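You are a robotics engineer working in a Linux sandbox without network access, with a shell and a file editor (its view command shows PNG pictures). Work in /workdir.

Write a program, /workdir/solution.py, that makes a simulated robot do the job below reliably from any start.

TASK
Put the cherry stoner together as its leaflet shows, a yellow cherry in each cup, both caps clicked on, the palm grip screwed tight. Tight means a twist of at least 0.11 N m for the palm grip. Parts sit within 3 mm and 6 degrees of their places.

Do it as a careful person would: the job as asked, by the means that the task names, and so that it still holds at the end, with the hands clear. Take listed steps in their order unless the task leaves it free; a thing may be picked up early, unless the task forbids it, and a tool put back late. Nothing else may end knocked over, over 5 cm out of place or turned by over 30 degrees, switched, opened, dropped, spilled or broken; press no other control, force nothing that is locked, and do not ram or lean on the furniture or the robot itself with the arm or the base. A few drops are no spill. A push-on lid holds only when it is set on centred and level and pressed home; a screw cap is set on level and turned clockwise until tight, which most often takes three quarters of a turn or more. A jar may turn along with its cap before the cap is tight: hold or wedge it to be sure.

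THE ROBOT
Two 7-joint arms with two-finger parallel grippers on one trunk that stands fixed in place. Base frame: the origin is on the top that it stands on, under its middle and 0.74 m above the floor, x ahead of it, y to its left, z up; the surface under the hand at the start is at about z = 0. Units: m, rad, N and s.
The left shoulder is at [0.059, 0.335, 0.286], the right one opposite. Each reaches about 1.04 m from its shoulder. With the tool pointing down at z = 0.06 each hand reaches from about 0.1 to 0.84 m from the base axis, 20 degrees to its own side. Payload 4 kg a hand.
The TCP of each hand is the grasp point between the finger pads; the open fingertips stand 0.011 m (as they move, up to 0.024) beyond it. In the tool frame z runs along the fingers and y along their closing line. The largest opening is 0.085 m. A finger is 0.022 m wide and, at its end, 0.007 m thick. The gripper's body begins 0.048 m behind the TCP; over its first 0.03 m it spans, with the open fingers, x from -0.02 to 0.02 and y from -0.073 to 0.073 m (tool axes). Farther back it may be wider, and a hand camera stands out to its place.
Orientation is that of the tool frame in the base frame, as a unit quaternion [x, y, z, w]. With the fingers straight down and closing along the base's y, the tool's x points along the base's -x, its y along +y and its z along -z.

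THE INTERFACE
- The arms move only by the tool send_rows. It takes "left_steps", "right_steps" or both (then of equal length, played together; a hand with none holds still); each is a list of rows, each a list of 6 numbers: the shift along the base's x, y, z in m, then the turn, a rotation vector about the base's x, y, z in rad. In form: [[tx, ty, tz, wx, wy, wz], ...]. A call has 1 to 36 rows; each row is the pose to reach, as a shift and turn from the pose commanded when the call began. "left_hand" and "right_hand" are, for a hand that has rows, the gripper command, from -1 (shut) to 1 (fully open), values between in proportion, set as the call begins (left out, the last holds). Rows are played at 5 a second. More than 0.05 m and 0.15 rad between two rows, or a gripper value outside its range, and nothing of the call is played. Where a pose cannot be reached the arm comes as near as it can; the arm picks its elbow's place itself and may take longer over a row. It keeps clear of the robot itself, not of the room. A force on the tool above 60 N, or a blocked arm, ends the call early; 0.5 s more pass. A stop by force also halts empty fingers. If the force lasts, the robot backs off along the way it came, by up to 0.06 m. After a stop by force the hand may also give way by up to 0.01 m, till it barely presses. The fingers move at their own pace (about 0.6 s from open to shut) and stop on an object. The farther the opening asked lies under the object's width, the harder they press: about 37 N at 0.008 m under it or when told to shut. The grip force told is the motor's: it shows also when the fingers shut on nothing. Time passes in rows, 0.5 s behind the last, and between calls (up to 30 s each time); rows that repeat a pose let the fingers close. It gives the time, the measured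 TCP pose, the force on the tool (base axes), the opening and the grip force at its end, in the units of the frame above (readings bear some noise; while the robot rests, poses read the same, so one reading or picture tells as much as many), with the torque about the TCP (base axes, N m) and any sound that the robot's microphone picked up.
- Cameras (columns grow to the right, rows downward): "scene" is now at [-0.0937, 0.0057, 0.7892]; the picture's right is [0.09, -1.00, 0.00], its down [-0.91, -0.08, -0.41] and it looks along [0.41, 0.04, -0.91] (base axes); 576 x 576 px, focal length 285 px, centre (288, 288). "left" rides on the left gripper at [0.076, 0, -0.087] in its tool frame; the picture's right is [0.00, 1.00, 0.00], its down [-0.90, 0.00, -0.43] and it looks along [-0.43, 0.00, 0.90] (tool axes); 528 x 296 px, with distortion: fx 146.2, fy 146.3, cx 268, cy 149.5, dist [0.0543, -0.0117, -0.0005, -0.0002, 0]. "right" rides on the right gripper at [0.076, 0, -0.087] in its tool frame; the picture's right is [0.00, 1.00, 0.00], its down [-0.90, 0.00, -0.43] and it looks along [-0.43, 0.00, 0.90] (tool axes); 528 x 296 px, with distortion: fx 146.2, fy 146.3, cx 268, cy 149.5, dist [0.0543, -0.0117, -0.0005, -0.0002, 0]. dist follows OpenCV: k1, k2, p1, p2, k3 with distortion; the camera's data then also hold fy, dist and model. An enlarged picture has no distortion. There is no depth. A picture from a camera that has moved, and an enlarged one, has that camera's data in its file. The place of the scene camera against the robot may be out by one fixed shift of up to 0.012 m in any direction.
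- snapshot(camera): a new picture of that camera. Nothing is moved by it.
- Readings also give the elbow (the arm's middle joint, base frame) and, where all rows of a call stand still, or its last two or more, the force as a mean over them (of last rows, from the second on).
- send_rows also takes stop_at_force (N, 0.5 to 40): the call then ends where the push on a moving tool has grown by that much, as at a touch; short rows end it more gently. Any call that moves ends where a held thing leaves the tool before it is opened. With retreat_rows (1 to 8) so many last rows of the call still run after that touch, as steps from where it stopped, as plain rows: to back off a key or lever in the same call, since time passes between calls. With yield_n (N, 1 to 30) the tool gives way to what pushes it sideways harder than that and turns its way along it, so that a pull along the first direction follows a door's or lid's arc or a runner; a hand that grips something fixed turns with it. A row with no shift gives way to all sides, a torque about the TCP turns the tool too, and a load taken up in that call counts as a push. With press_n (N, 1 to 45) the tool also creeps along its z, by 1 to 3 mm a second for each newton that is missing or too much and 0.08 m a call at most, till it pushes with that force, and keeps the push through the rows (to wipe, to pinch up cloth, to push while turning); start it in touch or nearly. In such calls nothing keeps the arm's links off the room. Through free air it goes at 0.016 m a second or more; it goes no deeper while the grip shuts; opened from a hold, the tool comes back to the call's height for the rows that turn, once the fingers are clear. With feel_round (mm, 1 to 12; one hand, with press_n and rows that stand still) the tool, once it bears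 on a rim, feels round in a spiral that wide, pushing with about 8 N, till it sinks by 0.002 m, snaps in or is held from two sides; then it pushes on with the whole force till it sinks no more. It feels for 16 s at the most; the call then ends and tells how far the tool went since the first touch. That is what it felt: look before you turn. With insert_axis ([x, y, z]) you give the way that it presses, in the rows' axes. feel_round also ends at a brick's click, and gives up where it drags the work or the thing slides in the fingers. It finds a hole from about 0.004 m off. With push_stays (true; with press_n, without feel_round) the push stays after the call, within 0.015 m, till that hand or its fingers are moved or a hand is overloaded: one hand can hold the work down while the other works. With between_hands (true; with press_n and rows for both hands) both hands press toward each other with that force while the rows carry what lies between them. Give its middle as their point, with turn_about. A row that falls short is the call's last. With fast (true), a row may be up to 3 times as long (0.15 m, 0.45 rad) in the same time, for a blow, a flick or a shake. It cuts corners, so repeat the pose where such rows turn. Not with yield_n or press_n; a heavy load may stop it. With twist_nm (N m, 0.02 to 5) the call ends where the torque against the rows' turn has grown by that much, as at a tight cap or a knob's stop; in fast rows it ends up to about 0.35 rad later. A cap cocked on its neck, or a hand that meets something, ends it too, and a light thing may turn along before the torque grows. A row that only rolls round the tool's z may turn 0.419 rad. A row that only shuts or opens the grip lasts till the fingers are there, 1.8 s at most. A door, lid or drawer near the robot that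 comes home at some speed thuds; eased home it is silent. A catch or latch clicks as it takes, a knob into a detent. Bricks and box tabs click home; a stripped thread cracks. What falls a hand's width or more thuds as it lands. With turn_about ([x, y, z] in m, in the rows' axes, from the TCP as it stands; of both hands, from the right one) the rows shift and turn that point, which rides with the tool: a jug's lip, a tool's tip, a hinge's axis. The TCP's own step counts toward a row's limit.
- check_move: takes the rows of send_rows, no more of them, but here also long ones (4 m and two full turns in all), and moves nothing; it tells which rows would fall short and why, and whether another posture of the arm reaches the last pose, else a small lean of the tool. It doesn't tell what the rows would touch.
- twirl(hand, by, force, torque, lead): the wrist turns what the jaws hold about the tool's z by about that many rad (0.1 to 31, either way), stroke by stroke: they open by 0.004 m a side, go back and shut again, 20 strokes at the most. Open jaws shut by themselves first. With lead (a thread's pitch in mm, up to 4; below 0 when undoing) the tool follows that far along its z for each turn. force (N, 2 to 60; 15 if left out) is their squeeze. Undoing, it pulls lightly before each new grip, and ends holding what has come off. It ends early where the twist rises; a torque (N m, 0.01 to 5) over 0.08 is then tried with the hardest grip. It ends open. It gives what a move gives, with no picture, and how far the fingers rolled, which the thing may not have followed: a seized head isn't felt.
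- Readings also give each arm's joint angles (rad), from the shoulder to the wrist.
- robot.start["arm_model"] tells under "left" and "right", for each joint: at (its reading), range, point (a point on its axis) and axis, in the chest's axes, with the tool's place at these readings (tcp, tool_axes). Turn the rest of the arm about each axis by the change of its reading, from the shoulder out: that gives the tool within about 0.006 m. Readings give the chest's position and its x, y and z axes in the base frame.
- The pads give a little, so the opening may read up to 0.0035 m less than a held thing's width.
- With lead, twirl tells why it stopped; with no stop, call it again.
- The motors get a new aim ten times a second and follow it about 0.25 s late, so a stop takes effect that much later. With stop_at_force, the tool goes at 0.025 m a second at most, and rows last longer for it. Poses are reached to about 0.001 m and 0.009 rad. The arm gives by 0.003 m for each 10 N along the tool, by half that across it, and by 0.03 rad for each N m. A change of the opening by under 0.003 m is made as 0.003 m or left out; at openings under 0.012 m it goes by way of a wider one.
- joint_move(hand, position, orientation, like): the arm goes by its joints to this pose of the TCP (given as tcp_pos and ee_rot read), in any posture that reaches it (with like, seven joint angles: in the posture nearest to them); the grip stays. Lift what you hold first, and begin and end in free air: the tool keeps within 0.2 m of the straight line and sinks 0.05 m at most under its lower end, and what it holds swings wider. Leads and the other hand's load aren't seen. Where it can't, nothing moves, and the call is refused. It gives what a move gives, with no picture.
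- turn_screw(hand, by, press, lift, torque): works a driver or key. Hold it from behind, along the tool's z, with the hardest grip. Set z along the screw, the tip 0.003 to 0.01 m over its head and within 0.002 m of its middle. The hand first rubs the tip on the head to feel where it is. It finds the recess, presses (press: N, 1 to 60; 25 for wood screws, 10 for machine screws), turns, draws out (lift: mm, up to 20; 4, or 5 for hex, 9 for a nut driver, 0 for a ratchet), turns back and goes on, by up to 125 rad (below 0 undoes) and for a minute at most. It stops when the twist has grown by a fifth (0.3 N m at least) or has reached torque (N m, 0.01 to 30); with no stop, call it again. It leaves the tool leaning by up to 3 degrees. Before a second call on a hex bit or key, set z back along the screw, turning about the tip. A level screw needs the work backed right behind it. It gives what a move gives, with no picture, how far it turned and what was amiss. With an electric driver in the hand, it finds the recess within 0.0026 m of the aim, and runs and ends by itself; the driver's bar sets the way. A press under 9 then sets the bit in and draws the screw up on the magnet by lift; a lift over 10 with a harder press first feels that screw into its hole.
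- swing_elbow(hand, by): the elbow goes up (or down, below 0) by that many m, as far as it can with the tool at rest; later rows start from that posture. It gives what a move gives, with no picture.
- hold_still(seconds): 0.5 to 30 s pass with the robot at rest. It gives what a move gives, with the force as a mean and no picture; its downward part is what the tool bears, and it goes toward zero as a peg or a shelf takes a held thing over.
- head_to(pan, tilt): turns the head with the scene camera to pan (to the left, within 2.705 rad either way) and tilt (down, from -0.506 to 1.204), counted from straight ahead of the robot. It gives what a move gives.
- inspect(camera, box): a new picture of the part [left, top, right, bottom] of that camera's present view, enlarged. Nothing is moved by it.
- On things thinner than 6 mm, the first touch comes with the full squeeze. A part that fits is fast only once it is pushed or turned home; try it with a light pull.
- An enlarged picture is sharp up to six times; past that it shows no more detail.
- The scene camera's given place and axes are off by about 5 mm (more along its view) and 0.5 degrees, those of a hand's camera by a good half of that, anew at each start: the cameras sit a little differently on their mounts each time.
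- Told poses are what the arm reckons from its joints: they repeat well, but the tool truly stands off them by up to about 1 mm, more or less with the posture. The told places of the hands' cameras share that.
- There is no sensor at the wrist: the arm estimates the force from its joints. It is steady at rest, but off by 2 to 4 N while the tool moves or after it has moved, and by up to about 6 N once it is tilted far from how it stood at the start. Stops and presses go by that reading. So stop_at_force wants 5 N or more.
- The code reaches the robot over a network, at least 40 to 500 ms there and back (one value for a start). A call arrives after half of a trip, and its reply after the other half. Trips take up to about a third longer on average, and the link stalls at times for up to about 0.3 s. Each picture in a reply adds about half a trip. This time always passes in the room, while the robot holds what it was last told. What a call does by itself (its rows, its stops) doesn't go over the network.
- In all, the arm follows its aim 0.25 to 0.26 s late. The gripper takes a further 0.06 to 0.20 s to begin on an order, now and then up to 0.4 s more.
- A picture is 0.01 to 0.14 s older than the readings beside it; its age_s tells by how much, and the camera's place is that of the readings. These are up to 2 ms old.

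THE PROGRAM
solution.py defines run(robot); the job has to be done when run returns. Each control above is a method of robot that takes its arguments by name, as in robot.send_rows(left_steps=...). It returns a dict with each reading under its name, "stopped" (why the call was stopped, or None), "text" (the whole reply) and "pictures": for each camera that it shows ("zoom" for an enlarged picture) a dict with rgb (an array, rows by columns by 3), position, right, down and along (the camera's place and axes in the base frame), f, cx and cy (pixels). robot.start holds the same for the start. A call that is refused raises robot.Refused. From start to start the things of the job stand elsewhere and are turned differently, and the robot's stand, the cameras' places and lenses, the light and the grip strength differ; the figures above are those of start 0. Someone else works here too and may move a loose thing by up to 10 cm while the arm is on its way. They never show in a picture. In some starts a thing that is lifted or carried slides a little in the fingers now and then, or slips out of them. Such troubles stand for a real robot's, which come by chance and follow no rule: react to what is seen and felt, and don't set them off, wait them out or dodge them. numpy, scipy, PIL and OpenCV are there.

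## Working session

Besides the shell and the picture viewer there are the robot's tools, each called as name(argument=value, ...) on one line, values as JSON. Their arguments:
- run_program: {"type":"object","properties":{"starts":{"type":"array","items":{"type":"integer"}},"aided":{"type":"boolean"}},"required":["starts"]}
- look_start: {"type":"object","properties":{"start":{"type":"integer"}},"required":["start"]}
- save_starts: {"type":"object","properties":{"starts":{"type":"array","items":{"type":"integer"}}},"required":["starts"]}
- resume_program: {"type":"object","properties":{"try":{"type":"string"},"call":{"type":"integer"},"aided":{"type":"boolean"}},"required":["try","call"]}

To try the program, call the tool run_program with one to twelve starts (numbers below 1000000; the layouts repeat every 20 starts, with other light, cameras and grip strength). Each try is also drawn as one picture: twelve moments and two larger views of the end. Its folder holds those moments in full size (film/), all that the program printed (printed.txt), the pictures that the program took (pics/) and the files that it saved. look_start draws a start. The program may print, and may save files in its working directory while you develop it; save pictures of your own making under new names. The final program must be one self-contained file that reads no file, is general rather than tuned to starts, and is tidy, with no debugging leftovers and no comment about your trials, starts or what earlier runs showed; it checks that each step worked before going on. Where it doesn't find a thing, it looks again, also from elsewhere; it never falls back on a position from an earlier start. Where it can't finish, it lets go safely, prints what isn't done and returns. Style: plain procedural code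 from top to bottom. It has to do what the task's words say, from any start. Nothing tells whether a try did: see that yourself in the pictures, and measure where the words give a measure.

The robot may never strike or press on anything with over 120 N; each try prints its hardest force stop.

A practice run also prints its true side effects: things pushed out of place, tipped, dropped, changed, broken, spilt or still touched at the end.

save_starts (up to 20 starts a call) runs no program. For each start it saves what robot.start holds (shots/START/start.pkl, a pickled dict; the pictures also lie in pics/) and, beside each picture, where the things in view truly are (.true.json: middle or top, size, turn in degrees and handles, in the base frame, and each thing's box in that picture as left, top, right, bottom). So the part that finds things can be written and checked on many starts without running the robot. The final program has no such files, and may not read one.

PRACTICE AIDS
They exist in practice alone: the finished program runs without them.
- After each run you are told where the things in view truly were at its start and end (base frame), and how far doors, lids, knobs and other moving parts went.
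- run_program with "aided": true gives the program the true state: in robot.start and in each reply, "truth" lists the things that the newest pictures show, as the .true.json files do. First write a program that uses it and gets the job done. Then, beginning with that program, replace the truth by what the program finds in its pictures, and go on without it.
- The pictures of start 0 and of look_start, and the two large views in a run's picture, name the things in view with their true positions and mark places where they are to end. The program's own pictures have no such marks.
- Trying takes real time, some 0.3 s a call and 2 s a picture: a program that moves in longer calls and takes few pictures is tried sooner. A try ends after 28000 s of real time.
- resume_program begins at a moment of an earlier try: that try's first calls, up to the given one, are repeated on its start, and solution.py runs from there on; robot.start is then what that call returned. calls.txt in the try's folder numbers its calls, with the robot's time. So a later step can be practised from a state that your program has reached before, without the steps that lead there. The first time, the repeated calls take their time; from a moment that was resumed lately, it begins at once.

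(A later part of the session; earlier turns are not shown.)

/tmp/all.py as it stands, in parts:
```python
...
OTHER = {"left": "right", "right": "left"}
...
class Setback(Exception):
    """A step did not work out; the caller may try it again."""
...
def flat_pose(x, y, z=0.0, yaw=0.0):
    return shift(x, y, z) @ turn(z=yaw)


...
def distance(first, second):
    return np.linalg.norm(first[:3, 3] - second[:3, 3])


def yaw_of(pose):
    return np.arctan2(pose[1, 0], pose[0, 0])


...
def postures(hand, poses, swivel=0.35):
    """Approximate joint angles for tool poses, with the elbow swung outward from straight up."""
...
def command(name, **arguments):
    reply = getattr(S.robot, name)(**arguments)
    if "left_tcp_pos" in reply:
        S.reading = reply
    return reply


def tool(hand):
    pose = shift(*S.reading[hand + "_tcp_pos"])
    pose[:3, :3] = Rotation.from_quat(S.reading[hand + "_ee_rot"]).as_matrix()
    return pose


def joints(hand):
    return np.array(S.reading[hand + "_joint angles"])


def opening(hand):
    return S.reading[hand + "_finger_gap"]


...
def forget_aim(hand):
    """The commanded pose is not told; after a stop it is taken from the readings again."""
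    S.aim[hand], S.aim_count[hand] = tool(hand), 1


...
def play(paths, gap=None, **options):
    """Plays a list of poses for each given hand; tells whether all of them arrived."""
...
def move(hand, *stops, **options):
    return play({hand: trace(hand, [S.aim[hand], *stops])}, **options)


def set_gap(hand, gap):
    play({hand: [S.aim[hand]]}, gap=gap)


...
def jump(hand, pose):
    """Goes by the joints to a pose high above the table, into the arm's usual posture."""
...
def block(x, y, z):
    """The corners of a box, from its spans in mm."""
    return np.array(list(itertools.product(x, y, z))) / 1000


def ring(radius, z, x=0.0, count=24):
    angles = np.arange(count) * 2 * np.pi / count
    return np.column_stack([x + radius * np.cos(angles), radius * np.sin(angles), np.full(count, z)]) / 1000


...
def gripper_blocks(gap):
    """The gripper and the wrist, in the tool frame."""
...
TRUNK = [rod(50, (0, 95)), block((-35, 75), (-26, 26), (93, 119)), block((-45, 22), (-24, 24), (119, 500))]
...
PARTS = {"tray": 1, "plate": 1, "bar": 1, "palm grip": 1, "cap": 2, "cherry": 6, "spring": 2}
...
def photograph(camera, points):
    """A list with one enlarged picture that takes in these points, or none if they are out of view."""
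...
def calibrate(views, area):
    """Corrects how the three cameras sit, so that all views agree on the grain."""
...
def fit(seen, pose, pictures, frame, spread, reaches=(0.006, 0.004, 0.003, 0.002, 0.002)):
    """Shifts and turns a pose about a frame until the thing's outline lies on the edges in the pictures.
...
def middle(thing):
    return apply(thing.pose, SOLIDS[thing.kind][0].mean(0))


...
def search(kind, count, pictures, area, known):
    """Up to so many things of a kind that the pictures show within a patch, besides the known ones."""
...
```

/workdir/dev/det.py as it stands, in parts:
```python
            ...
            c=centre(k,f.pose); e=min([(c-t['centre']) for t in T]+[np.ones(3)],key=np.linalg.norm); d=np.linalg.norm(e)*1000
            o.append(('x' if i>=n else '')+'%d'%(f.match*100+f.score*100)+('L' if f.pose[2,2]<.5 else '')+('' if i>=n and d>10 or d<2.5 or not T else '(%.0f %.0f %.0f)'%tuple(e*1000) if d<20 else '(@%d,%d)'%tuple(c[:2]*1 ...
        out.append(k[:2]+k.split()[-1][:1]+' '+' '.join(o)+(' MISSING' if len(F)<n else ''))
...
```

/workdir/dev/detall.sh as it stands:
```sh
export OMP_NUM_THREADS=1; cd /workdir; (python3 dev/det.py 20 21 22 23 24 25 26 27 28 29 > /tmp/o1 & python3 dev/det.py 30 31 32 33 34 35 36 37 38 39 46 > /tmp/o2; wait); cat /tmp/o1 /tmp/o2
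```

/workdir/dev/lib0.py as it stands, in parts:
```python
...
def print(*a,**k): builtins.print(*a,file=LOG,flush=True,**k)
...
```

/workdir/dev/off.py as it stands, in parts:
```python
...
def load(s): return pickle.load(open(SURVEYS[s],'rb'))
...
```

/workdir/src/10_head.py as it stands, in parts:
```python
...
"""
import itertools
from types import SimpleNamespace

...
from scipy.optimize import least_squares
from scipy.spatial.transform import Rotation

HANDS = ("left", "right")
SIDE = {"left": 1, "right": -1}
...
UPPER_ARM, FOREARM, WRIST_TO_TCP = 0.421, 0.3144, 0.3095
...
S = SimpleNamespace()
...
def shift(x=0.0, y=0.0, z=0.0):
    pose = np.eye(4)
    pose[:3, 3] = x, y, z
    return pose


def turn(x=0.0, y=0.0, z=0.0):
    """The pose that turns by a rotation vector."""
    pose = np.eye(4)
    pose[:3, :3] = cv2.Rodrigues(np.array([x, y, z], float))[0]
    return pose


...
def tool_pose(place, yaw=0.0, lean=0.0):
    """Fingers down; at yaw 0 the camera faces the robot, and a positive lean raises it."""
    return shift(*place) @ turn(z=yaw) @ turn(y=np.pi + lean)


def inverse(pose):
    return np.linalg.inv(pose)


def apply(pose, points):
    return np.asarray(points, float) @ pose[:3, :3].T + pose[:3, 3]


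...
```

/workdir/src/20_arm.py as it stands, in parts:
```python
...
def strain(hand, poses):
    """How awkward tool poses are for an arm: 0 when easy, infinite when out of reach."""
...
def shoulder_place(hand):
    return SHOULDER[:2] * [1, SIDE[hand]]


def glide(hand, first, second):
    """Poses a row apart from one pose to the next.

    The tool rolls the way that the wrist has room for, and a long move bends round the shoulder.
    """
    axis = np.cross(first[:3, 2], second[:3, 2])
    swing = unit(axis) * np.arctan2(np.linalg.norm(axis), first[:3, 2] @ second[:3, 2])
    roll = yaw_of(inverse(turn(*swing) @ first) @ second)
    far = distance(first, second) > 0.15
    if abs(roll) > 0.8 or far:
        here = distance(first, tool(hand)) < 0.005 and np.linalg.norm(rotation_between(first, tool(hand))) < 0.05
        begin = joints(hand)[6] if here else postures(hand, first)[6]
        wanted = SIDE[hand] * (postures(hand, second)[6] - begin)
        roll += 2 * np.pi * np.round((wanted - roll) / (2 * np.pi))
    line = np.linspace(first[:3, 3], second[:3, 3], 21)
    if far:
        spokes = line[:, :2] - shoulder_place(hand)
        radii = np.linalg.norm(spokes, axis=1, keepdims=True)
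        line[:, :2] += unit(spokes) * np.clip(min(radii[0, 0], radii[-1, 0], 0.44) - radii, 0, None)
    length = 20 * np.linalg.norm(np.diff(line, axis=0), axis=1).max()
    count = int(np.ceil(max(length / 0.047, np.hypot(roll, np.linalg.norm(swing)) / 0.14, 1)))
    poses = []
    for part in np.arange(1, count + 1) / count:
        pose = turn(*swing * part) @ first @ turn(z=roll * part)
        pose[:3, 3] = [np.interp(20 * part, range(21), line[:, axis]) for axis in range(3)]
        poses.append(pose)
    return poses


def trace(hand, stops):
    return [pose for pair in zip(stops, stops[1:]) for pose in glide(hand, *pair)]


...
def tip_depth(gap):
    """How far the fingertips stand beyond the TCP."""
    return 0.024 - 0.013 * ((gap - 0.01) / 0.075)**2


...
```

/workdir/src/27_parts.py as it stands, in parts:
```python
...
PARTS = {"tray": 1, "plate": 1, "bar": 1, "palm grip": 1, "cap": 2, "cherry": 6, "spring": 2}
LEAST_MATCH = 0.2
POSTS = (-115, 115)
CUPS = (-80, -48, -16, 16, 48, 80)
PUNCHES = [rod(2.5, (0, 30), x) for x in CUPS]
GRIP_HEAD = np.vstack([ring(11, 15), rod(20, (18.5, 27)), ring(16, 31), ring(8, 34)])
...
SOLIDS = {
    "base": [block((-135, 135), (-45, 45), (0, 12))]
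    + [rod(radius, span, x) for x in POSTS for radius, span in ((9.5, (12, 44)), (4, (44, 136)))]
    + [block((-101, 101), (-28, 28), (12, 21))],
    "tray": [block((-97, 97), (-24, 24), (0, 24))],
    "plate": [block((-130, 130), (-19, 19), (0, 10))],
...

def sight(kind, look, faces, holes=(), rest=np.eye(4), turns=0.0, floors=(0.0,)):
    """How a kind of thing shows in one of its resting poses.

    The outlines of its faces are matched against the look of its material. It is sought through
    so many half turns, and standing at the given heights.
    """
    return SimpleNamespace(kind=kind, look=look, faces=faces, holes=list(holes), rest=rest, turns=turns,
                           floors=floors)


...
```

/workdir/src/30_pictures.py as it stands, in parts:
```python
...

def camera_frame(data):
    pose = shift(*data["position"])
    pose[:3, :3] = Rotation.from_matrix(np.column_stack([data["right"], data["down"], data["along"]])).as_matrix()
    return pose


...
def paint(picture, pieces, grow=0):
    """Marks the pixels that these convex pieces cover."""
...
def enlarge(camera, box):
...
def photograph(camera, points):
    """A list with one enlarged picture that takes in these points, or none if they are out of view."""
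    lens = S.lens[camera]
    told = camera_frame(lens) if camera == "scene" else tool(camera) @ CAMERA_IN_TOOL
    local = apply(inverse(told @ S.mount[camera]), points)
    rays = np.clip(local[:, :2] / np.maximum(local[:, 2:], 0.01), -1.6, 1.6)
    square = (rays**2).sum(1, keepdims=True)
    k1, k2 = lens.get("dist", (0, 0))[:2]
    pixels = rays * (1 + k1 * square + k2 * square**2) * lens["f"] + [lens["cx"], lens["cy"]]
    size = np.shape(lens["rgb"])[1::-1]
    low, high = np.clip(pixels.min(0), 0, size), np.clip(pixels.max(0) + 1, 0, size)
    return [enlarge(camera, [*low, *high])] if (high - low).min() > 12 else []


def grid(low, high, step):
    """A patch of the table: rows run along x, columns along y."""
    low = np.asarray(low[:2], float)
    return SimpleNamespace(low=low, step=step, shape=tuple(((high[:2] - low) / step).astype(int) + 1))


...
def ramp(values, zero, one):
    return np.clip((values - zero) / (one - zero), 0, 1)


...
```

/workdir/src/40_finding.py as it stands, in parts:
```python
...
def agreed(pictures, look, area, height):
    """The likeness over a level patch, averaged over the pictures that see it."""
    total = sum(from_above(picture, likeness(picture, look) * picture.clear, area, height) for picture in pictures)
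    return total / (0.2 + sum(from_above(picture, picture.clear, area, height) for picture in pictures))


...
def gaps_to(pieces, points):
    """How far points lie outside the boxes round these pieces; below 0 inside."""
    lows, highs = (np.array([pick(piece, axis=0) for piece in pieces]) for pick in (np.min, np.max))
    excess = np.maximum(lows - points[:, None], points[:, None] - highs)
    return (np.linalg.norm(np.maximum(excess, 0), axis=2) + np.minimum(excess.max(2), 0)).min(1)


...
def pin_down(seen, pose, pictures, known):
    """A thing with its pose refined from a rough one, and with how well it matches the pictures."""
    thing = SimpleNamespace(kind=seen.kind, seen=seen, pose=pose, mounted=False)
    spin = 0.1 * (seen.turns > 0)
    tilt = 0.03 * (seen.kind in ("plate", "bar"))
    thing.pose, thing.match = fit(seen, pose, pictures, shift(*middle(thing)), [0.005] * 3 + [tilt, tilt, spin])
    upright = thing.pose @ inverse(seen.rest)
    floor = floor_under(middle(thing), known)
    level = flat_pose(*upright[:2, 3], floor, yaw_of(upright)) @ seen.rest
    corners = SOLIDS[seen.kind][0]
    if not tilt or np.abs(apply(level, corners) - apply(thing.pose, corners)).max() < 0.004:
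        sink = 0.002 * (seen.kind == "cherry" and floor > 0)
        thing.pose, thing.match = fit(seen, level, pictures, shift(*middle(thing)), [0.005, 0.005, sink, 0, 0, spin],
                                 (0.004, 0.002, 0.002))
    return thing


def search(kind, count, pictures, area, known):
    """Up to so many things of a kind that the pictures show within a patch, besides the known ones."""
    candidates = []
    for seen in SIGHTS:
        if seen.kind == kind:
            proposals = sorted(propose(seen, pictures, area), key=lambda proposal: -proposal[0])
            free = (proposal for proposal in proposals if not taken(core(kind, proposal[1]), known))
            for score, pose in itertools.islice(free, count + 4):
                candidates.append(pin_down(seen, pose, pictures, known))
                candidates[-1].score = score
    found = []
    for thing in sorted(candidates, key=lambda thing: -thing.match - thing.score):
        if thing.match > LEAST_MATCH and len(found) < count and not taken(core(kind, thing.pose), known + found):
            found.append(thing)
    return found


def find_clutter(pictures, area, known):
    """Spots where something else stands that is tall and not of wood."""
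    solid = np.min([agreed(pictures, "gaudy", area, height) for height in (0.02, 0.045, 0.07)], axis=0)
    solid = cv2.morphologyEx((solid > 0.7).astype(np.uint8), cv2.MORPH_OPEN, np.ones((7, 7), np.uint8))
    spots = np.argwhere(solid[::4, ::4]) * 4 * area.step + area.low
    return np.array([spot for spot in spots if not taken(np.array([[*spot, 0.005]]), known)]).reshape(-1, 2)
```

```bash
cd /workdir; python3 - <<'E'
s=open('src/10_head.py').read()
s=s.replace("import itertools\n","import copy\nimport itertools\n").replace("from scipy.spatial.transform","from scipy.spatial import ConvexHull\nfrom scipy.spatial.transform")
open('src/10_head.py','w').write(s)

s=open('src/30_pictures.py').read()
s=s.replace('''    size = np.shape(lens["rgb"])[1::-1]
    low, high = np.clip(pixels.min(0), 0, size), np.clip(pixels.max(0) + 1, 0, size)
    return [enlarge(camera, [*low, *high])] if (high - low).min() > 12 else []
''','''    size = np.array(np.shape(lens["rgb"])[1::-1])
    low, high = np.clip(pixels.min(0), 0, size), np.clip(pixels.max(0) + 1, 0, size)
    if (high - low).min() < 8:
        return []
    span = size * min(1, max(*(high - low) / size, lens["f"] / (PIXELS_A_METRE * max(local[:, 2].mean(), 0.1))))
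    low = np.clip((low + high - span) / 2, 0, size - span)
    return [enlarge(camera, [*low, *low + span])]


def without(pictures, things):
    """The pictures with these things blanked out."""
    pieces = [apply(thing.pose, piece) for thing in things for piece in SOLIDS[thing.kind]]
    pictures = [copy.copy(picture) for picture in pictures]
    for picture in pictures:
        picture.clear = picture.clear & ~paint(picture, pieces, 3)
    return pictures
''')
s=s.replace("def camera_frame","PIXELS_A_METRE = 2000\n\n\ndef camera_frame",1)
open('src/30_pictures.py','w').write(s)

s=open('src/27_parts.py').read()
a=s.index("def sight(")
s=s[:a].replace("LEAST_MATCH = 0.2\n","")+'''def sight(kind, look, least, faces, holes=(), rest=np.eye(4), turns=0, floors=(0.0,), pinch=None):
    """How a kind of thing shows in one of its resting poses, and how it is taken from there.

    The outlines of its faces and holes are matched against the look of its material, and count from the
    least merit on. It is sought through so many half turns, on floors of the given heights. The pinch
    gives, in mm, the width, the height at which it is held, how far the tips reach below that, and the
    places along it where it may be held, best first.
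    """
    return SimpleNamespace(kind=kind, look=look, least=least, faces=faces, holes=list(holes), rest=rest,
                           turns=turns, floors=floors, pinch=pinch, upright=rest[2, 2] > 0.5)


RAISED = (0.0, 0.011)
ALONG = (0, 8, -8, 16, -16, 26, -26)
SIGHTS = [
    sight("base", "grey", 1.25, [block((-135, 135), (-45, 45), (12,))], turns=1),
    sight("leaflet", "white", 0.8, [block((-210, 210), (-4, 4), (0,))], turns=1),
    sight("cherry holder", "beech", 0.85, [block((-75, 75), (-50, 50), (13,))], turns=1),
    sight("spring holder", "beech", 0.85, [block((-50, 50), (-25, 25), (12,))], turns=1),
    sight("bar holder", "beech", 0.65, [block((-108, 108), (-22, 22), (4,))], turns=1),
    sight("tray", "red", 0.9, SOLIDS["tray"], turns=1, pinch=(48, 14, 8, ALONG)),
    sight("plate", "white", 1.1, [block((-130, 130), (-19, 19), (10,))],
          [ring(7.7, 10, x) for x in CUPS] + [ring(4.5, 10, x) for x in POSTS], turns=1, pinch=(38, 6, 4, ALONG)),
    sight("bar", "grey", 1.0, [block((-130, 130), (-12, 12), (42,))], [ring(4.7, 42, x) for x in POSTS],
          turns=1, floors=(0.01,), pinch=(24, 36, 8, ALONG)),
    sight("bar", "grey", 0.8, [block((-130, 130), (12,), (30, 42))] + PUNCHES,
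          rest=shift(0, 0.036, 0.012) @ turn(x=np.pi / 2), turns=2, floors=(0.0, 0.01), pinch=(12, 12, 7, (32, -32))),
    sight("palm grip", "black", 1.1, [GRIP_HEAD], floors=RAISED, pinch=(40, 23, 7, (0,))),
    sight("cap", "red", 0.85, SOLIDS["cap"], floors=RAISED, pinch=(18, 13, 7, (0,))),
    sight("cherry", "fruit", 0.8, SOLIDS["cherry"], floors=RAISED, pinch=(24, 12, 6, (0,))),
    sight("spring", "wire", 0.9, SOLIDS["spring"], floors=RAISED, pinch=(14, 45, 12, (0,))),
    sight("spring", "wire", 0.95, SOLIDS["spring"], rest=shift(-0.028, 0, 0.007) @ turn(y=np.pi / 2), turns=1,
          floors=RAISED, pinch=(14, 7, 5, (15,))),
]
UPRIGHT = {seen.kind: seen for seen in SIGHTS if seen.upright}


def step(kind, x, z, entry):
    """A part's seat on the base, and how far above it the part first meets what guides it (mm)."""
    return SimpleNamespace(kind=kind, seat=shift(x / 1000, 0, z / 1000), entry=entry / 1000)


STEPS = ([step("tray", 0, 12, 9), step("plate", 0, 44, 92)] + [step("cherry", x, 51, 3) for x in CUPS]
         + [step("spring", x, 54, 82) for x in POSTS] + [step("bar", 0, 80, 26)]
         + [step("cap", x, 123, 13) for x in POSTS] + [step("palm grip", 0, 122, 12)])


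'''
open('src/27_parts.py','w').write(s)

s=open('src/40_finding.py').read()
s=s.replace("pose=pose, mounted=False)","pose=pose, step=None)")
s=s.replace('''                candidates[-1].score = score
''','''                candidates[-1].merit = candidates[-1].match + score
''').replace("-thing.match - thing.score","-thing.merit").replace("thing.match > LEAST_MATCH","thing.merit > thing.seen.least")
a=s.index("def find_clutter")
s=s[:a]+'''def find_clutter(pictures, area, known):
    """Spots where something else stands that is tall and not of wood."""
    pictures = without(pictures, known)
    solid = np.min([agreed(pictures, "gaudy", area, height) for height in (0.02, 0.045, 0.07)], axis=0)
    solid = ndimage.binary_dilation(ndimage.binary_erosion(solid > 0.7, iterations=4), iterations=9)
    return np.argwhere(solid[::5, ::5]) * 5 * area.step + area.low


'''
open('src/40_finding.py','w').write(s)
s=open('dev/det.py').read().replace("f.match*100+f.score*100","f.merit*100"); open('dev/det.py','w').write(s)
E
cat > src/50_planning.py <<'E'
# ---------------------------------------------------------------- planning

HOVER = 0.07
ROOMY = 0.02


def skin(pieces, spacing):
    """Points spread over the surfaces of convex pieces."""
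    points = []
    for piece in pieces:
        for corners in piece[ConvexHull(piece).simplices]:
            count = int(np.linalg.norm(corners - np.roll(corners, 1, 0), axis=1).max() / spacing) + 1
            i, j = np.tril_indices(count + 1)
            points.append(np.column_stack([count - i, i - j, j]) / count @ corners)
    points = np.vstack(points)
    return points[np.unique((points / (0.7 * spacing)).round(), axis=0, return_index=True)[1]]


SKINS = {kind: skin(pieces, 0.014 if kind == "leaflet" else 0.005) for kind, pieces in SOLIDS.items()}
TRUNK_SKIN = skin(TRUNK, 0.014)


def obstacles(but=None):
    """Points on everything that stands on the table, but for one thing."""
    points = [apply(thing.pose, SKINS[thing.kind]) for thing in S.things if thing is not but]
    points += [np.column_stack([S.clutter, np.full(len(S.clutter), height)]) for height in (0.02, 0.06, 0.1, 0.13)]
    return np.vstack(points + [TRUNK_SKIN])


def clearance(pieces, poses, points, floor=-1.0):
    """The least gap between the points and pieces that move through the poses, ROOMY at most.

    The search ends as soon as the gap falls below the floor.
    """
    corners = np.vstack(pieces)
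    low, high = corners.min(0) - ROOMY, corners.max(0) + ROOMY
    least = ROOMY
    for pose in poses:
        local = (points - pose[:3, 3]) @ pose[:3, :3]
        near = local[((local > low) & (local < high)).all(1)]
        if len(near):
            least = min(least, gaps_to(pieces, near).min())
        if least < floor:
            break
    return least


def lowest(pieces, pose):
    return apply(pose, np.vstack(pieces))[:, 2].min()


def backed_off(pose, by):
    return pose @ shift(z=-by)


def raised(pose, by):
    return shift(z=by) @ pose


def awkwardness(hand, poses):
    """Strain on the joints, with a price on working close by the shoulder or far across."""
    poses = np.asarray(poses)
    wrists = poses[..., :2, 3] - WRIST_TO_TCP * poses[..., :2, 2]
    return (strain(hand, poses) + ramp(np.linalg.norm(wrists - shoulder_place(hand), axis=-1), 0.33, 0.15)
            + 0.6 * ramp(SIDE[hand] * wrists[..., 1], 0.1, -0.5))


def route(hand, start, goal, gap, points, load=None):
    """The stops of the lowest roomy way that goes straight up, across and straight down; None without one.

    The load is the kind of thing in the hand and its pose in the tool frame.
    """
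    bodies = [(gripper_blocks(gap), np.eye(4))] + ([(SOLIDS[load[0]], load[1])] if load else [])
    best, best_gap = None, 0.004
    for detour, height in itertools.product((0, 1, 2), np.arange(0.1, 0.37, 0.015)):
        stops = [raised(pose, max(0, height - pose[2, 3])) for pose in (start, goal)]
        if detour:
            via = stops[detour - 1].copy()
            via[:3, 3] = (stops[0][:3, 3] + stops[1][:3, 3]) / 2 + [0.04, 0, 0]
            stops.insert(1, via)
        poses = trace(hand, stops)
        poses = [pose for pair in zip(stops[:1] + poses, poses) for pose in glide(hand, *pair, fine=3)] + stops[:1]
        if (min(lowest(pieces, pose @ hold) for pieces, hold in bodies for pose in poses) < 0.07
                or np.isinf(strain(hand, stops)).any()):
            continue
        least = min(clearance(pieces, [pose @ hold for pose in poses], points, best_gap) for pieces, hold in bodies)
        if least > best_gap:
            best, best_gap = stops, least + 0.001
        if best_gap > ROOMY:
            break
    return best


def ways_to_hold(thing):
    """Grasps of a thing, cheapest first, each as the tool's pose in the frame that the thing rests in."""
    seen = thing.seen
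    width, height, beyond = np.array(seen.pinch[:3]) / 1000
    flips = (0, np.pi) if thing.kind == "bar" and not seen.upright else (0,)
    ways = []
    for along, lean, flip, spare in itertools.product(seen.pinch[3], range(-45, 46, 5), flips, (0.018, 0.009)):
        pose = tool_pose([along / 1000, 0, height], flip, np.radians(lean)) @ shift(z=beyond - tip_depth(width))
        pose = raised(pose, max(0, 0.002 - lowest(gripper_blocks(width), pose)))
        hold = inverse(pose) @ seen.rest
        if thing.kind == "cherry":
            hold = shift(*apply(hold, [0, 0, height])) @ turn(y=np.pi) @ shift(z=-height)
        cost = (lean / 35)**2 + 0.3 * (abs(along) - abs(seen.pinch[3][0]))**2 / 20**2 + 0.4 * (spare < 0.01)
        ways.append(SimpleNamespace(cost=cost, pose=pose, hold=hold, width=width, gap=width + spare, lean=lean))
    return sorted(ways, key=lambda way: way.cost)


def spins(seen):
    """The turns about the vertical that leave a resting thing as it is."""
    return [turn(z=yaw) for yaw in np.linspace(0, 2 * np.pi, (24, 2, 1)[seen.turns], endpoint=False)]


def cheapest_pose(hand, poses, prices, gap, points, limit):
    """Of tool poses for taking or leaving a thing, the best one and its cost, if that is below the limit."""
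    poses = np.array(poses)
    costs = prices + np.maximum(awkwardness(hand, poses), awkwardness(hand, backed_off(poses, HOVER)))
    costs[poses[:, 2, 2] > -0.55] = np.inf
    pieces, best = gripper_blocks(gap), None
    for index in np.argsort(costs):
        if costs[index] >= limit:
            break
        path = [backed_off(poses[index], by) for by in (0, 0.02, 0.045, HOVER)]
        least = clearance(pieces, path, points, 0.0015)
        cost = costs[index] + (max(0, 0.009 - least) / 0.0045)**2
        if least >= 0.0015 and cost < limit:
            best, limit = poses[index], cost
    return best, limit


def plans_for(thing, targets, prices=0.0, straight=False):
    """Plans to take a thing and leave it at one of the target poses: for each hand its best, cheapest first."""
    points = obstacles(but=thing)
    resting = thing.pose @ inverse(thing.seen.rest)
    plans = []
    for hand in HANDS:
        best, limit = None, min([6.0] + [plan.cost + 1 for plan in plans])
        for way in ways_to_hold(thing):
            cost = way.cost + 0.1 * (hand != S.busy_hand)
            if cost >= limit or straight and way.lean:
                continue
            picks = [resting @ spin @ way.pose for spin in spins(thing.seen)]
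            pick, pick_cost = cheapest_pose(hand, picks, cost, way.gap, points, limit)
            if pick is None:
                continue
            places = np.array(targets) @ inverse(way.hold)
            place, cost = cheapest_pose(hand, places, pick_cost + prices + 0.15 * (1 - places[:, 0, 0]),
                                        way.width + 0.009, points, limit)
            if place is not None:
                limit = cost
                best = SimpleNamespace(thing=thing, hand=hand, way=way, cost=cost, target=place @ way.hold,
                                       grasp=inverse(thing.pose) @ pick)
        plans += [best] if best else []
    return sorted(plans, key=lambda plan: plan.cost)


def free_spots(thing):
    """Poses on the bare table, with room around them, in which a thing can rest as it does now, with prices."""
    area = grid([0.12, S.base.pose[1, 3] - 0.38], np.array([0.62, S.base.pose[1, 3] + 0.38]), 0.004)
    cells = ((obstacles(but=thing)[:, :2] - area.low) / area.step).round().astype(int)
    free = np.ones(area.shape, bool)
    free[tuple(cells[((cells >= 0) & (cells < area.shape)).all(1)].T)] = False
    room = ndimage.distance_transform_edt(np.pad(free, 1))[1:-1, 1:-1] * area.step
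    outline = apply(thing.seen.rest, SKINS[thing.kind])[::7]
    turns = [turn(z=yaw) for yaw in np.arange(24) * np.pi / 12]
    spots = []
    for cell in np.argwhere(room[::4, ::4] > 0.02) * 4:
        place = area.low + area.step * cell
        for spin in turns if thing.seen.turns else turns[:1]:
            covered = apply(spin, outline)[:, :2] / area.step + cell
            spare = ndimage.map_coordinates(room, covered.T, order=0).min()
            if spare > 0.012:
                price = 2 * ramp(spare, 0.045, 0.012) + np.linalg.norm(place - thing.pose[:2, 3])
                spots.append((price + 3 * max(0, 0.25 - place[0]), shift(*place) @ spin))
    spots = sorted(spots, key=lambda spot: spot[0])[:60]
    spots = [(price, pose @ spin @ thing.seen.rest) for price, pose in spots
             for spin in (turns[::2] if not thing.seen.turns else turns[:1])]
    return [pose for _, pose in spots], np.array([price for price, _ in spots])


E
python3 - <<'E'
s=open('/workdir/src/20_arm.py').read()
s=s.replace("def glide(hand, first, second):","def glide(hand, first, second, fine=1):").replace("count = int(np.ceil(max(length","count = fine * int(np.ceil(max(length")
open('/workdir/src/20_arm.py','w').write(s)
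E
sh dev/detall.sh | cut -c1-200 | grep -o "^[0-9]* \|clutter[^;]*\|MISSING" | tr '\n' ' '
```

```text
20  clutter 87 y[-560.0, -410.0] 21  clutter 165 y[-600.0, -360.0] 22  clutter 76 y[-560.0, -410.0] 23  clutter 85 y[-560.0, -410.0] 24  clutter 92 y[-560.0, -410.0] 25  clutter 83 y[-560.0, -410.0] 26  clutter 252 y[-600.0, -210.0] 27  clutter 84 y[-560.0, -410.0] 28  clutter 109 y[-580.0, -410.0] 29  clutter 196 y[-600.0, -310.0] 30  clutter 250 y[-600.0, -210.0] 31  clutter 87 y[-560.0, -410.0] 32  clutter 83 y[-560.0, -410.0] 33  clutter 130 y[-600.0, -360.0] 34  clutter 89 y[-560.0, -410.0] 35  clutter 163 y[-600.0, -360.0] 36  clutter 96 y[-600.0, -410.0] 37  clutter 103 y[-600.0, -410.0] 38  clutter 113 y[-600.0, 650.0] 39  clutter 188 y[-600.0, -310.0] 46  clutter 217 y[-600.0, -210.0] 
```

```bash
cd /workdir; cat > src/60_looking.py <<'E'
# ---------------------------------------------------------------- looking the table over

# Places of view for the left hand, mirrored for the right: x, y from the base, z, yaw and lean in degrees.
VIEWPOINTS = [(0.46, 0.36, 0.31, 0, 15), (0.42, 0.25, 0.24, 90, 0), (0.41, 0.17, 0.24, 180, 0),
              (0.42, 0.2, 0.31, 235, -12)]
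MORE_VIEWPOINTS = [(0.33, 0.14, 0.24, 200, -10), (0.38, 0.36, 0.26, 170, -15), (0.44, 0.2, 0.3, 40, 10),
                   (0.42, 0.15, 0.3, -30, 10)]


def home(hand):
    return tool_pose([0.445, SIDE[hand] * 0.6, 0.33], SIDE[hand] * 2.0)


def move_both(goals):
    play({hand: trace(hand, [S.aim[hand], goals(hand)]) + [goals(hand)] for hand in HANDS}, gap=0.085)


def clear_the_view():
    move_both(lambda hand: raised(S.aim[hand], max(0, 0.32 - S.aim[hand][2, 3])))
    move_both(home)
    for hand in HANDS:
        if distance(tool(hand), home(hand)) > 0.01 or np.abs(joints(hand) - postures(hand, home(hand)))[3:].max() > 0.6:
            jump(hand, home(hand))
    S.busy_hand = None


def scene_view():
    tile = block((-190, 190), (-190, 190), (0,))
    return [picture for x, y in itertools.product((0.17, 0.52), (-0.48, -0.16, 0.16, 0.48))
            for picture in photograph("scene", tile + [x, y, 0])]


def hand_views(viewpoints, centre):
    views = []
    for x, y, z, yaw, lean in viewpoints:
        move_both(lambda hand: tool_pose([x, centre + SIDE[hand] * y, z], SIDE[hand] * np.radians(yaw), np.radians(lean)))
        views += [[enlarge(hand, [u, v, u + 212, v + 119]) for u in (64, 260) for v in (0, 100)] for hand in HANDS]
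    return views


def take_stock(pictures, area):
    """Finds everything on the table; the parts that are mounted are only checked."""
    mounted = [thing for thing in S.things if thing.step]
    S.clutter = np.zeros((0, 2))
    S.things = search("base", 1, pictures, area, [])
    if not S.things:
        return ["base"]
    S.base = S.things[0]
    S.base.pose = flat_pose(*S.base.pose[:2, 3], 0, yaw_of(S.base.pose) % np.pi)
    for thing in mounted:
        thing.pose = S.base.pose @ thing.step.seat
        if sits_right(thing, pictures):
            S.things.append(thing)
    for kind in ("tray", "plate", "leaflet", "bar", "cherry holder", "spring holder", "bar holder",
                 "palm grip", "cap", "cherry", "spring"):
        if kind == "cherry holder":
            S.clutter = find_clutter(pictures, area, S.things)
        bars = [bar for bar in loose("bar") if bar.seen.upright]
        if kind == "bar holder" and bars:
            S.things.append(SimpleNamespace(kind="hidden bar holder", step=None,
                                            pose=flat_pose(*bars[0].pose[:2, 3], 0, yaw_of(bars[0].pose))))
        elif shortfall(kind):
            S.things += search(kind, shortfall(kind), pictures, area, S.things)
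    return [kind for kind in PARTS if shortfall(kind)]


def shortfall(kind):
    return PARTS.get(kind, 1) - sum(thing.kind == kind for thing in S.things)


def loose(*kinds):
    return [thing for thing in S.things if thing.kind in (kinds or PARTS) and not thing.step]


def survey():
    """Looks the whole table over with all cameras, and from more places while a part is missing."""
    clear_the_view()
    views = [scene_view()]
    S.clutter = np.zeros((0, 2))
    bases = search("base", 1, views[0], grid([0.1, -0.45], np.array([0.65, 0.45]), 0.002), [])
    centre = np.clip(bases[0].pose[1, 3], -0.2, 0.2) if bases else 0.0
    for viewpoints in (VIEWPOINTS, MORE_VIEWPOINTS):
        views += hand_views(viewpoints, centre)
        clear_the_view()
        if not S.calibrated:
            calibrate(views, grid([0.03, centre - 0.55], np.array([0.66, centre + 0.55]), 0.001))
            S.calibrated = True
        missing = take_stock(sum(views, []), grid([-0.04, centre - 0.6], np.array([0.76, centre + 0.56]), 0.002))
        if not missing:
            break
    return missing


def close_ups(kind, pose, cameras):
    """Pictures of the place where a thing should be; two from a hand's camera if the thing is long."""
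    corners = np.vstack(SOLIDS[kind])
    (x0, y0, z0), (x1, y1, z1) = 1000 * corners.min(0) - 12, 1000 * corners.max(0) + 12
    pictures = []
    for camera in cameras:
        for span in ((x0, 10), (-10, x1)) if x1 > 90 and camera != "scene" else ((x0, x1),):
            pictures += photograph(camera, apply(pose, block(span, (y0, y1), (z0, z1))))
    return pictures


def confirm(thing, pictures):
    """Refines where a resting thing is; a setback if it is not there any more."""
    spread = [0.003, 0.003, 0, 0, 0, 0.03 * (thing.seen.turns > 0)]
    pose, match = fit(thing.seen, thing.pose, pictures, shift(*middle(thing)), spread)
    if match < 0.3 or distance(pose, thing.pose) > 0.007:
        raise Setback(f"the {thing.kind} is not where it was")
    thing.pose = pose


def confirm_base(hand, held):
    others = [thing for thing in S.things if thing.step] + [held]
    confirm(S.base, without(close_ups("base", S.base.pose, [hand]), others))
    for thing in S.things:
        if thing.step:
            thing.pose = S.base.pose @ thing.step.seat


def sits_right(thing, pictures):
    """Whether the pictures show a mounted part in its seat."""
    tilt = 0.02 * (thing.seen.turns > 0)
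    pose, match = fit(thing.seen, thing.pose, pictures, shift(*middle(thing)), [0.002] * 3 + [tilt] * 3)
    corners = SOLIDS[thing.kind][0]
    return match > 0.25 and np.linalg.norm(apply(pose, corners) - apply(thing.pose, corners), axis=1).max() < 0.004


E
cat > src/70_handling.py <<'E'
# ---------------------------------------------------------------- handling

TOUCH = 8.0


def creep(hand, *stops, force=TOUCH):
    """Moves slowly and stops at a touch; tells whether the hand arrived."""
    return move(hand, *stops, stop_at_force=force)


def travel(hand, goal, gap):
    """Brings a hand over the table to a pose; the other hand makes way first."""
    if S.busy_hand == OTHER[hand]:
        travel(S.busy_hand, home(S.busy_hand), 0.085)
    S.busy_hand = hand
    load = S.load[hand]
    stops = route(hand, S.aim[hand], goal, gap, obstacles(but=load and load.thing), load and (load.thing.kind, load.hold))
    if stops is None:
        raise Setback("there is no clear way for the hand")
    across = trace(hand, stops)
    poses = trace(hand, [S.aim[hand], stops[0]]) + stops[:1] * 2 + across + stops[-1:]
    arrived = play({hand: poses}, gap=None if load else gap)
    if not arrived and not S.reading["stopped"]:
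        arrived = jump(hand, stops[-1])
    if not arrived or distance(goal, stops[-1]) > 0.001 and not creep(hand, goal):
        raise Setback("the hand did not get through")


def check_grip(hand):
    load = S.load[hand]
    if abs(opening(hand) - load.width + 0.0015) > (0.0028 if load.thing.kind == "cherry" else 0.004):
        raise Setback(f"the {load.thing.kind} is not in the fingers")


def grip(hand, thing, way):
    """Shuts the fingers on a thing; a cherry is only squeezed a little."""
    set_gap(hand, way.width - 0.005 if thing.kind == "cherry" else 0)
    S.load[hand] = SimpleNamespace(thing=thing, hold=way.hold, width=way.width)
    check_grip(hand)


def take(plan):
    hand, thing = plan.hand, plan.thing
    travel(hand, backed_off(thing.pose @ plan.grasp, HOVER), plan.way.gap)
    confirm(thing, close_ups(thing.kind, thing.pose, [hand]))
    pick = thing.pose @ plan.grasp
    if not creep(hand, backed_off(pick, HOVER - 0.01), pick):
        creep(hand, backed_off(pick, HOVER))
        raise Setback(f"the fingers met something on their way to the {thing.kind}")
    confirm(copy.copy(thing), close_ups(thing.kind, thing.pose, [hand]))
    grip(hand, thing, plan.way)
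    if not creep(hand, raised(pick, 0.025), backed_off(pick, HOVER), force=15):
        raise Setback(f"the {thing.kind} did not come up")
    check_grip(hand)


def look_at_load(hand):
    """Measures how the thing sits in the fingers; tells how far that is from what was thought."""
    check_grip(hand)
    load = S.load[hand]
    kind, expected = load.thing.kind, tool(hand) @ load.hold
    spread = [0.003, 0.001, 0.003, 0, 0, 0] if kind == "cherry" else [0.003, 0.0003, 0.003, 0.003, 0.05, 0.004]
    pose, match = fit(UPRIGHT[kind], expected, close_ups(kind, expected, [hand, "scene"]),
                      tool(hand) @ shift(z=0.015), spread)
    if match < 0.3:
        raise Setback(f"the {kind} cannot be made out in the fingers")
    load.hold, load.thing.pose = inverse(tool(hand)) @ pose, pose
    corners = SOLIDS[kind][0]
    return np.linalg.norm(apply(pose, corners) - apply(expected, corners), axis=1).max()


def let_go(hand):
    load = S.load[hand]
    set_gap(hand, load.width + 0.009)
    S.load[hand] = None
    if not creep(hand, backed_off(S.aim[hand], HOVER)):
        raise Setback(f"the fingers did not come free of the {load.thing.kind}")


def set_down(hand, target):
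    """Leaves the held thing on the table."""
    load = S.load[hand]
    thing, place = load.thing, target @ inverse(load.hold)
    travel(hand, raised(place, HOVER), load.width)
    check_grip(hand)
    creep(hand, place)
    thing.pose = target
    let_go(hand)
    confirm(thing, close_ups(thing.kind, thing.pose, [hand]))


def insert(hand, step, spin):
    """Brings the held part down into its seat, spun about the vertical as given."""
    load = S.load[hand]

    def above(height):
        return raised(S.base.pose @ step.seat @ spin, height) @ inverse(load.hold)

    def height():
        return (tool(hand) @ load.hold)[2, 3] - step.seat[2, 3]

    travel(hand, above(max(step.entry + 0.025, 0.16 - step.seat[2, 3] if step.kind == "tray" else 0.05)), load.width)
    look_at_load(hand)
    confirm_base(hand, load.thing)
    for nudge in ((0, 0), (0, 0), (1, 0), (-1, 0), (0, 1), (0, -1)):
        aside = shift(*0.0012 * np.array(nudge))
        if not creep(hand, above(step.entry + 0.012), above(step.entry + 0.006)):
            raise Setback(f"the {step.kind} met something above its seat")
        look_at_load(hand)
        confirm_base(hand, load.thing)
        creep(hand, aside @ above(step.entry + 0.005))
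        if step.entry > 0.02 and not (creep(hand, aside @ above(step.entry - 0.008)) and look_at_load(hand) < 0.0025):
            continue
        if step.kind == "cap":
            creep(hand, aside @ above(-0.003), force=25)
            load.clicked = "snap" in str(S.reading.get("heard"))
        elif step.kind == "palm grip":
            creep(hand, aside @ above(0.0), force=5)
            return
        else:
            creep(hand, aside @ above(0.0))
        if height() < 0.002:
            return
    raise Setback(f"the {step.kind} does not go into its seat")


def mount(plan, step):
    hand, thing = plan.hand, plan.thing
    spin = turn(z=yaw_of(inverse(S.base.pose) @ plan.target))
    take(plan)
    insert(hand, step, spin)
    if step.kind == "palm grip":
        command("twirl", hand=hand, by=20, torque=0.16, lead=1.0)
        forget_aim(hand)
    thing.seen, thing.pose = UPRIGHT[thing.kind], S.base.pose @ step.seat
    let_go(hand)
    if not sits_right(thing, close_ups(thing.kind, thing.pose, [hand, "scene"])):
        raise Setback(f"the {thing.kind} is not in its seat")
    thing.step = step


E
cat > src/80_job.py <<'E'
# ---------------------------------------------------------------- the job

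def in_the_way(kind, pose, part):
    """The loose things that a long part would meet on its way up from a pose."""
    if not UPRIGHT[kind].turns:
        return []
    path = [raised(pose, height) for height in (0.004, 0.012, 0.02, 0.03, 0.045)]
    return [thing for thing in loose() if thing is not part
            and clearance(SOLIDS[kind], path, apply(thing.pose, SKINS[thing.kind])) < 0.0005]


def set_aside(things):
    """Moves one of these things to a free spot; tells whether there was one that could be moved."""
    for thing in things:
        for plan in plans_for(thing, *free_spots(thing))[:1]:
            take(plan)
            set_down(plan.hand, plan.target)
            return True
    return False


def work_on(step):
    """Mounts a part, or else moves one thing that hinders that."""
    parts = loose(step.kind)
    if not parts:
        raise Setback(f"no {step.kind} can be found")
    seat = S.base.pose @ step.seat
    if set_aside(in_the_way(step.kind, parts[0].pose, parts[0]) + in_the_way(step.kind, seat, parts[0])):
        return
    targets = [seat @ spin for spin in spins(UPRIGHT[step.kind])]
    plans = sorted((plan for part in parts for plan in plans_for(part, targets, straight=step.kind == "palm grip")),
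                   key=lambda plan: plan.cost)
    if plans:
        mount(plans[0], step)
        return
    neighbours = [thing for thing in loose() if thing is not parts[0] and distance(thing.pose, parts[0].pose) < 0.08]
    if not set_aside(parts + neighbours):
        raise Setback(f"the {step.kind} cannot be reached")


def open_steps():
    return [step for step in STEPS if not any(thing.step is step for thing in S.things)]


def free_hands():
    """After a setback: sets down what a hand still holds, and backs both hands off."""
    for hand in HANDS:
        load = S.load[hand]
        if load:
            set_gap(hand, load.width + 0.009)
            S.load[hand] = None
        if tool(hand)[2, 3] < 0.2:
            creep(hand, backed_off(S.aim[hand], 0.05))


def begin(robot):
    S.robot, S.reading, S.lens = robot, robot.start, robot.start["pictures"]
    S.mount = {camera: np.eye(4) for camera in S.lens}
    S.wood = {camera: np.array([4.9, 0.27, 0.55]) for camera in S.lens}
    S.aim, S.aim_count, S.load = {}, {}, dict.fromkeys(HANDS)
    S.things, S.busy_hand, S.calibrated = [], None, False
    for hand in HANDS:
        forget_aim(hand)


def run(robot):
    begin(robot)
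    for _ in range(8):
        try:
            survey()
            for _ in range(40):
                if open_steps():
                    work_on(open_steps()[0])
            break
        except Setback as setback:
            print(f"Setback: {setback}.")
            free_hands()
    clear_the_view()
    if open_steps():
        print("Not done:", ", ".join(step.kind for step in open_steps()))
E
cat > dev/plan.py <<'E'
exec(open('/workdir/dev/off.py').read())
def desc(p):
    pick=p.thing.pose@p.grasp
    return '%s %s c%.1f%s%s'%(p.thing.kind[:3],p.hand[0],p.cost,' L%d'%p.way.lean if p.way.lean else '',' n' if p.way.gap-p.way.width<.01 else '')
def go(p,target,entry):
    h=p.hand; pick=p.thing.pose@p.grasp; cur=S.at[h] if S.busy_hand==h else home(h)
    r1=route(h,cur,backed_off(pick,HOVER),p.way.gap,obstacles())
    pl=target@inverse(p.way.hold)
    r2=route(h,backed_off(pick,HOVER),raised(pl,entry),p.way.width,obstacles(p.thing),(p.thing.kind,p.way.hold))
    S.at[h]=backed_off(pl,HOVER); S.busy_hand=h; p.thing.pose=target
    f=lambda r:'NONE' if r is None else '%d%s'%(100*min(q[2,3] for q in r),'v'*(len(r)-2))
    out.append(desc(p)+' '+f(r1)+'/'+f(r2))
def take(p): S.p=p
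def set_down(h,t): go(S.p,t,HOVER); out[-1]='ASIDE '+out[-1]+'@%d,%d'%tuple(t[:2,3]*1000)
def mount(p,step):
    go(p,p.target,max(step.entry + 0.025, 0.16 - step.seat[2, 3] if step.kind == "tray" else 0.05)); p.thing.step=step; p.thing.seen=UPRIGHT[step.kind]
for s in map(int,sys.argv[1:]):
    S.things,S.clutter=pickle.load(open(f'/tmp/world{s}.pkl','rb')); S.base=S.things[0]; S.busy_hand=None; S.at={}; out=[]; t0=time.time()
    for t in S.things:
        t.seen=[q for q in SIGHTS if q.kind==t.kind and q.upright==t.seen.upright][0]
    for bar in loose('bar'):
        if bar.seen.upright: S.things.append(SimpleNamespace(kind="hidden bar holder", step=None,pose=flat_pose(*bar.pose[:2, 3], 0, yaw_of(bar.pose))))
    for i in range(25):
        if not open_steps(): break
        st=open_steps()[0]
        if st.kind=='bar' and not loose('bar')[0].seen.upright:
            b=loose('bar')[0]; b.step=st; b.pose=S.base.pose@st.seat; out.append('HANDOVER'); continue
        try: work_on(st)
        except Setback as e:
            out.append(str(e).upper()); S.things.append(SimpleNamespace(kind=st.kind,step=st,pose=S.base.pose@st.seat))
    print(s,'%.0fs'%(time.time()-t0),'; '.join(out),flush=True)
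E
export OMP_NUM_THREADS=1; (timeout 550 python3 dev/plan.py 20 21 22 23 24 > /tmp/o1 2>&1 & timeout 550 python3 dev/plan.py 25 46 27 28 30 > /tmp/o2 2>&1; wait); cat /tmp/o1 /tmp/o2
```

```text
Traceback (most recent call last):
  File "/workdir/dev/plan.py", line 28, in <module>
    try: work_on(st)
         ~~~~~~~^^^^
  File "all.py", line 1282, in work_on
  File "all.py", line 1262, in set_aside
  File "/workdir/dev/plan.py", line 14, in set_down
    def set_down(h,t): go(S.p,t,HOVER); out[-1]='ASIDE '+out[-1]+'@%d,%d'%tuple(t[:2,3]*1000)
                       ~~^^^^^^^^^^^^^
  File "/workdir/dev/plan.py", line 7, in go
    r1=route(h,cur,backed_off(pick,HOVER),p.way.gap,obstacles())
  File "all.py", line 874, in route
  File "all.py", line 160, in trace
  File "all.py", line 140, in glide
  File "all.py", line 173, in tool
AttributeError: 'types.SimpleNamespace' object has no attribute 'reading'
Traceback (most recent call last):
  File "/workdir/dev/plan.py", line 28, in <module>
    try: work_on(st)
         ~~~~~~~^^^^
  File "all.py", line 1282, in work_on
  File "all.py", line 1262, in set_aside
  File "/workdir/dev/plan.py", line 14, in set_down
    def set_down(h,t): go(S.p,t,HOVER); out[-1]='ASIDE '+out[-1]+'@%d,%d'%tuple(t[:2,3]*1000)
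                       ~~^^^^^^^^^^^^^
  File "/workdir/dev/plan.py", line 7, in go
    r1=route(h,cur,backed_off(pick,HOVER),p.way.gap,obstacles())
  File "all.py", line 874, in route
  File "all.py", line 160, in trace
  File "all.py", line 140, in glide
  File "all.py", line 173, in tool
AttributeError: 'types.SimpleNamespace' object has no attribute 'reading'
```

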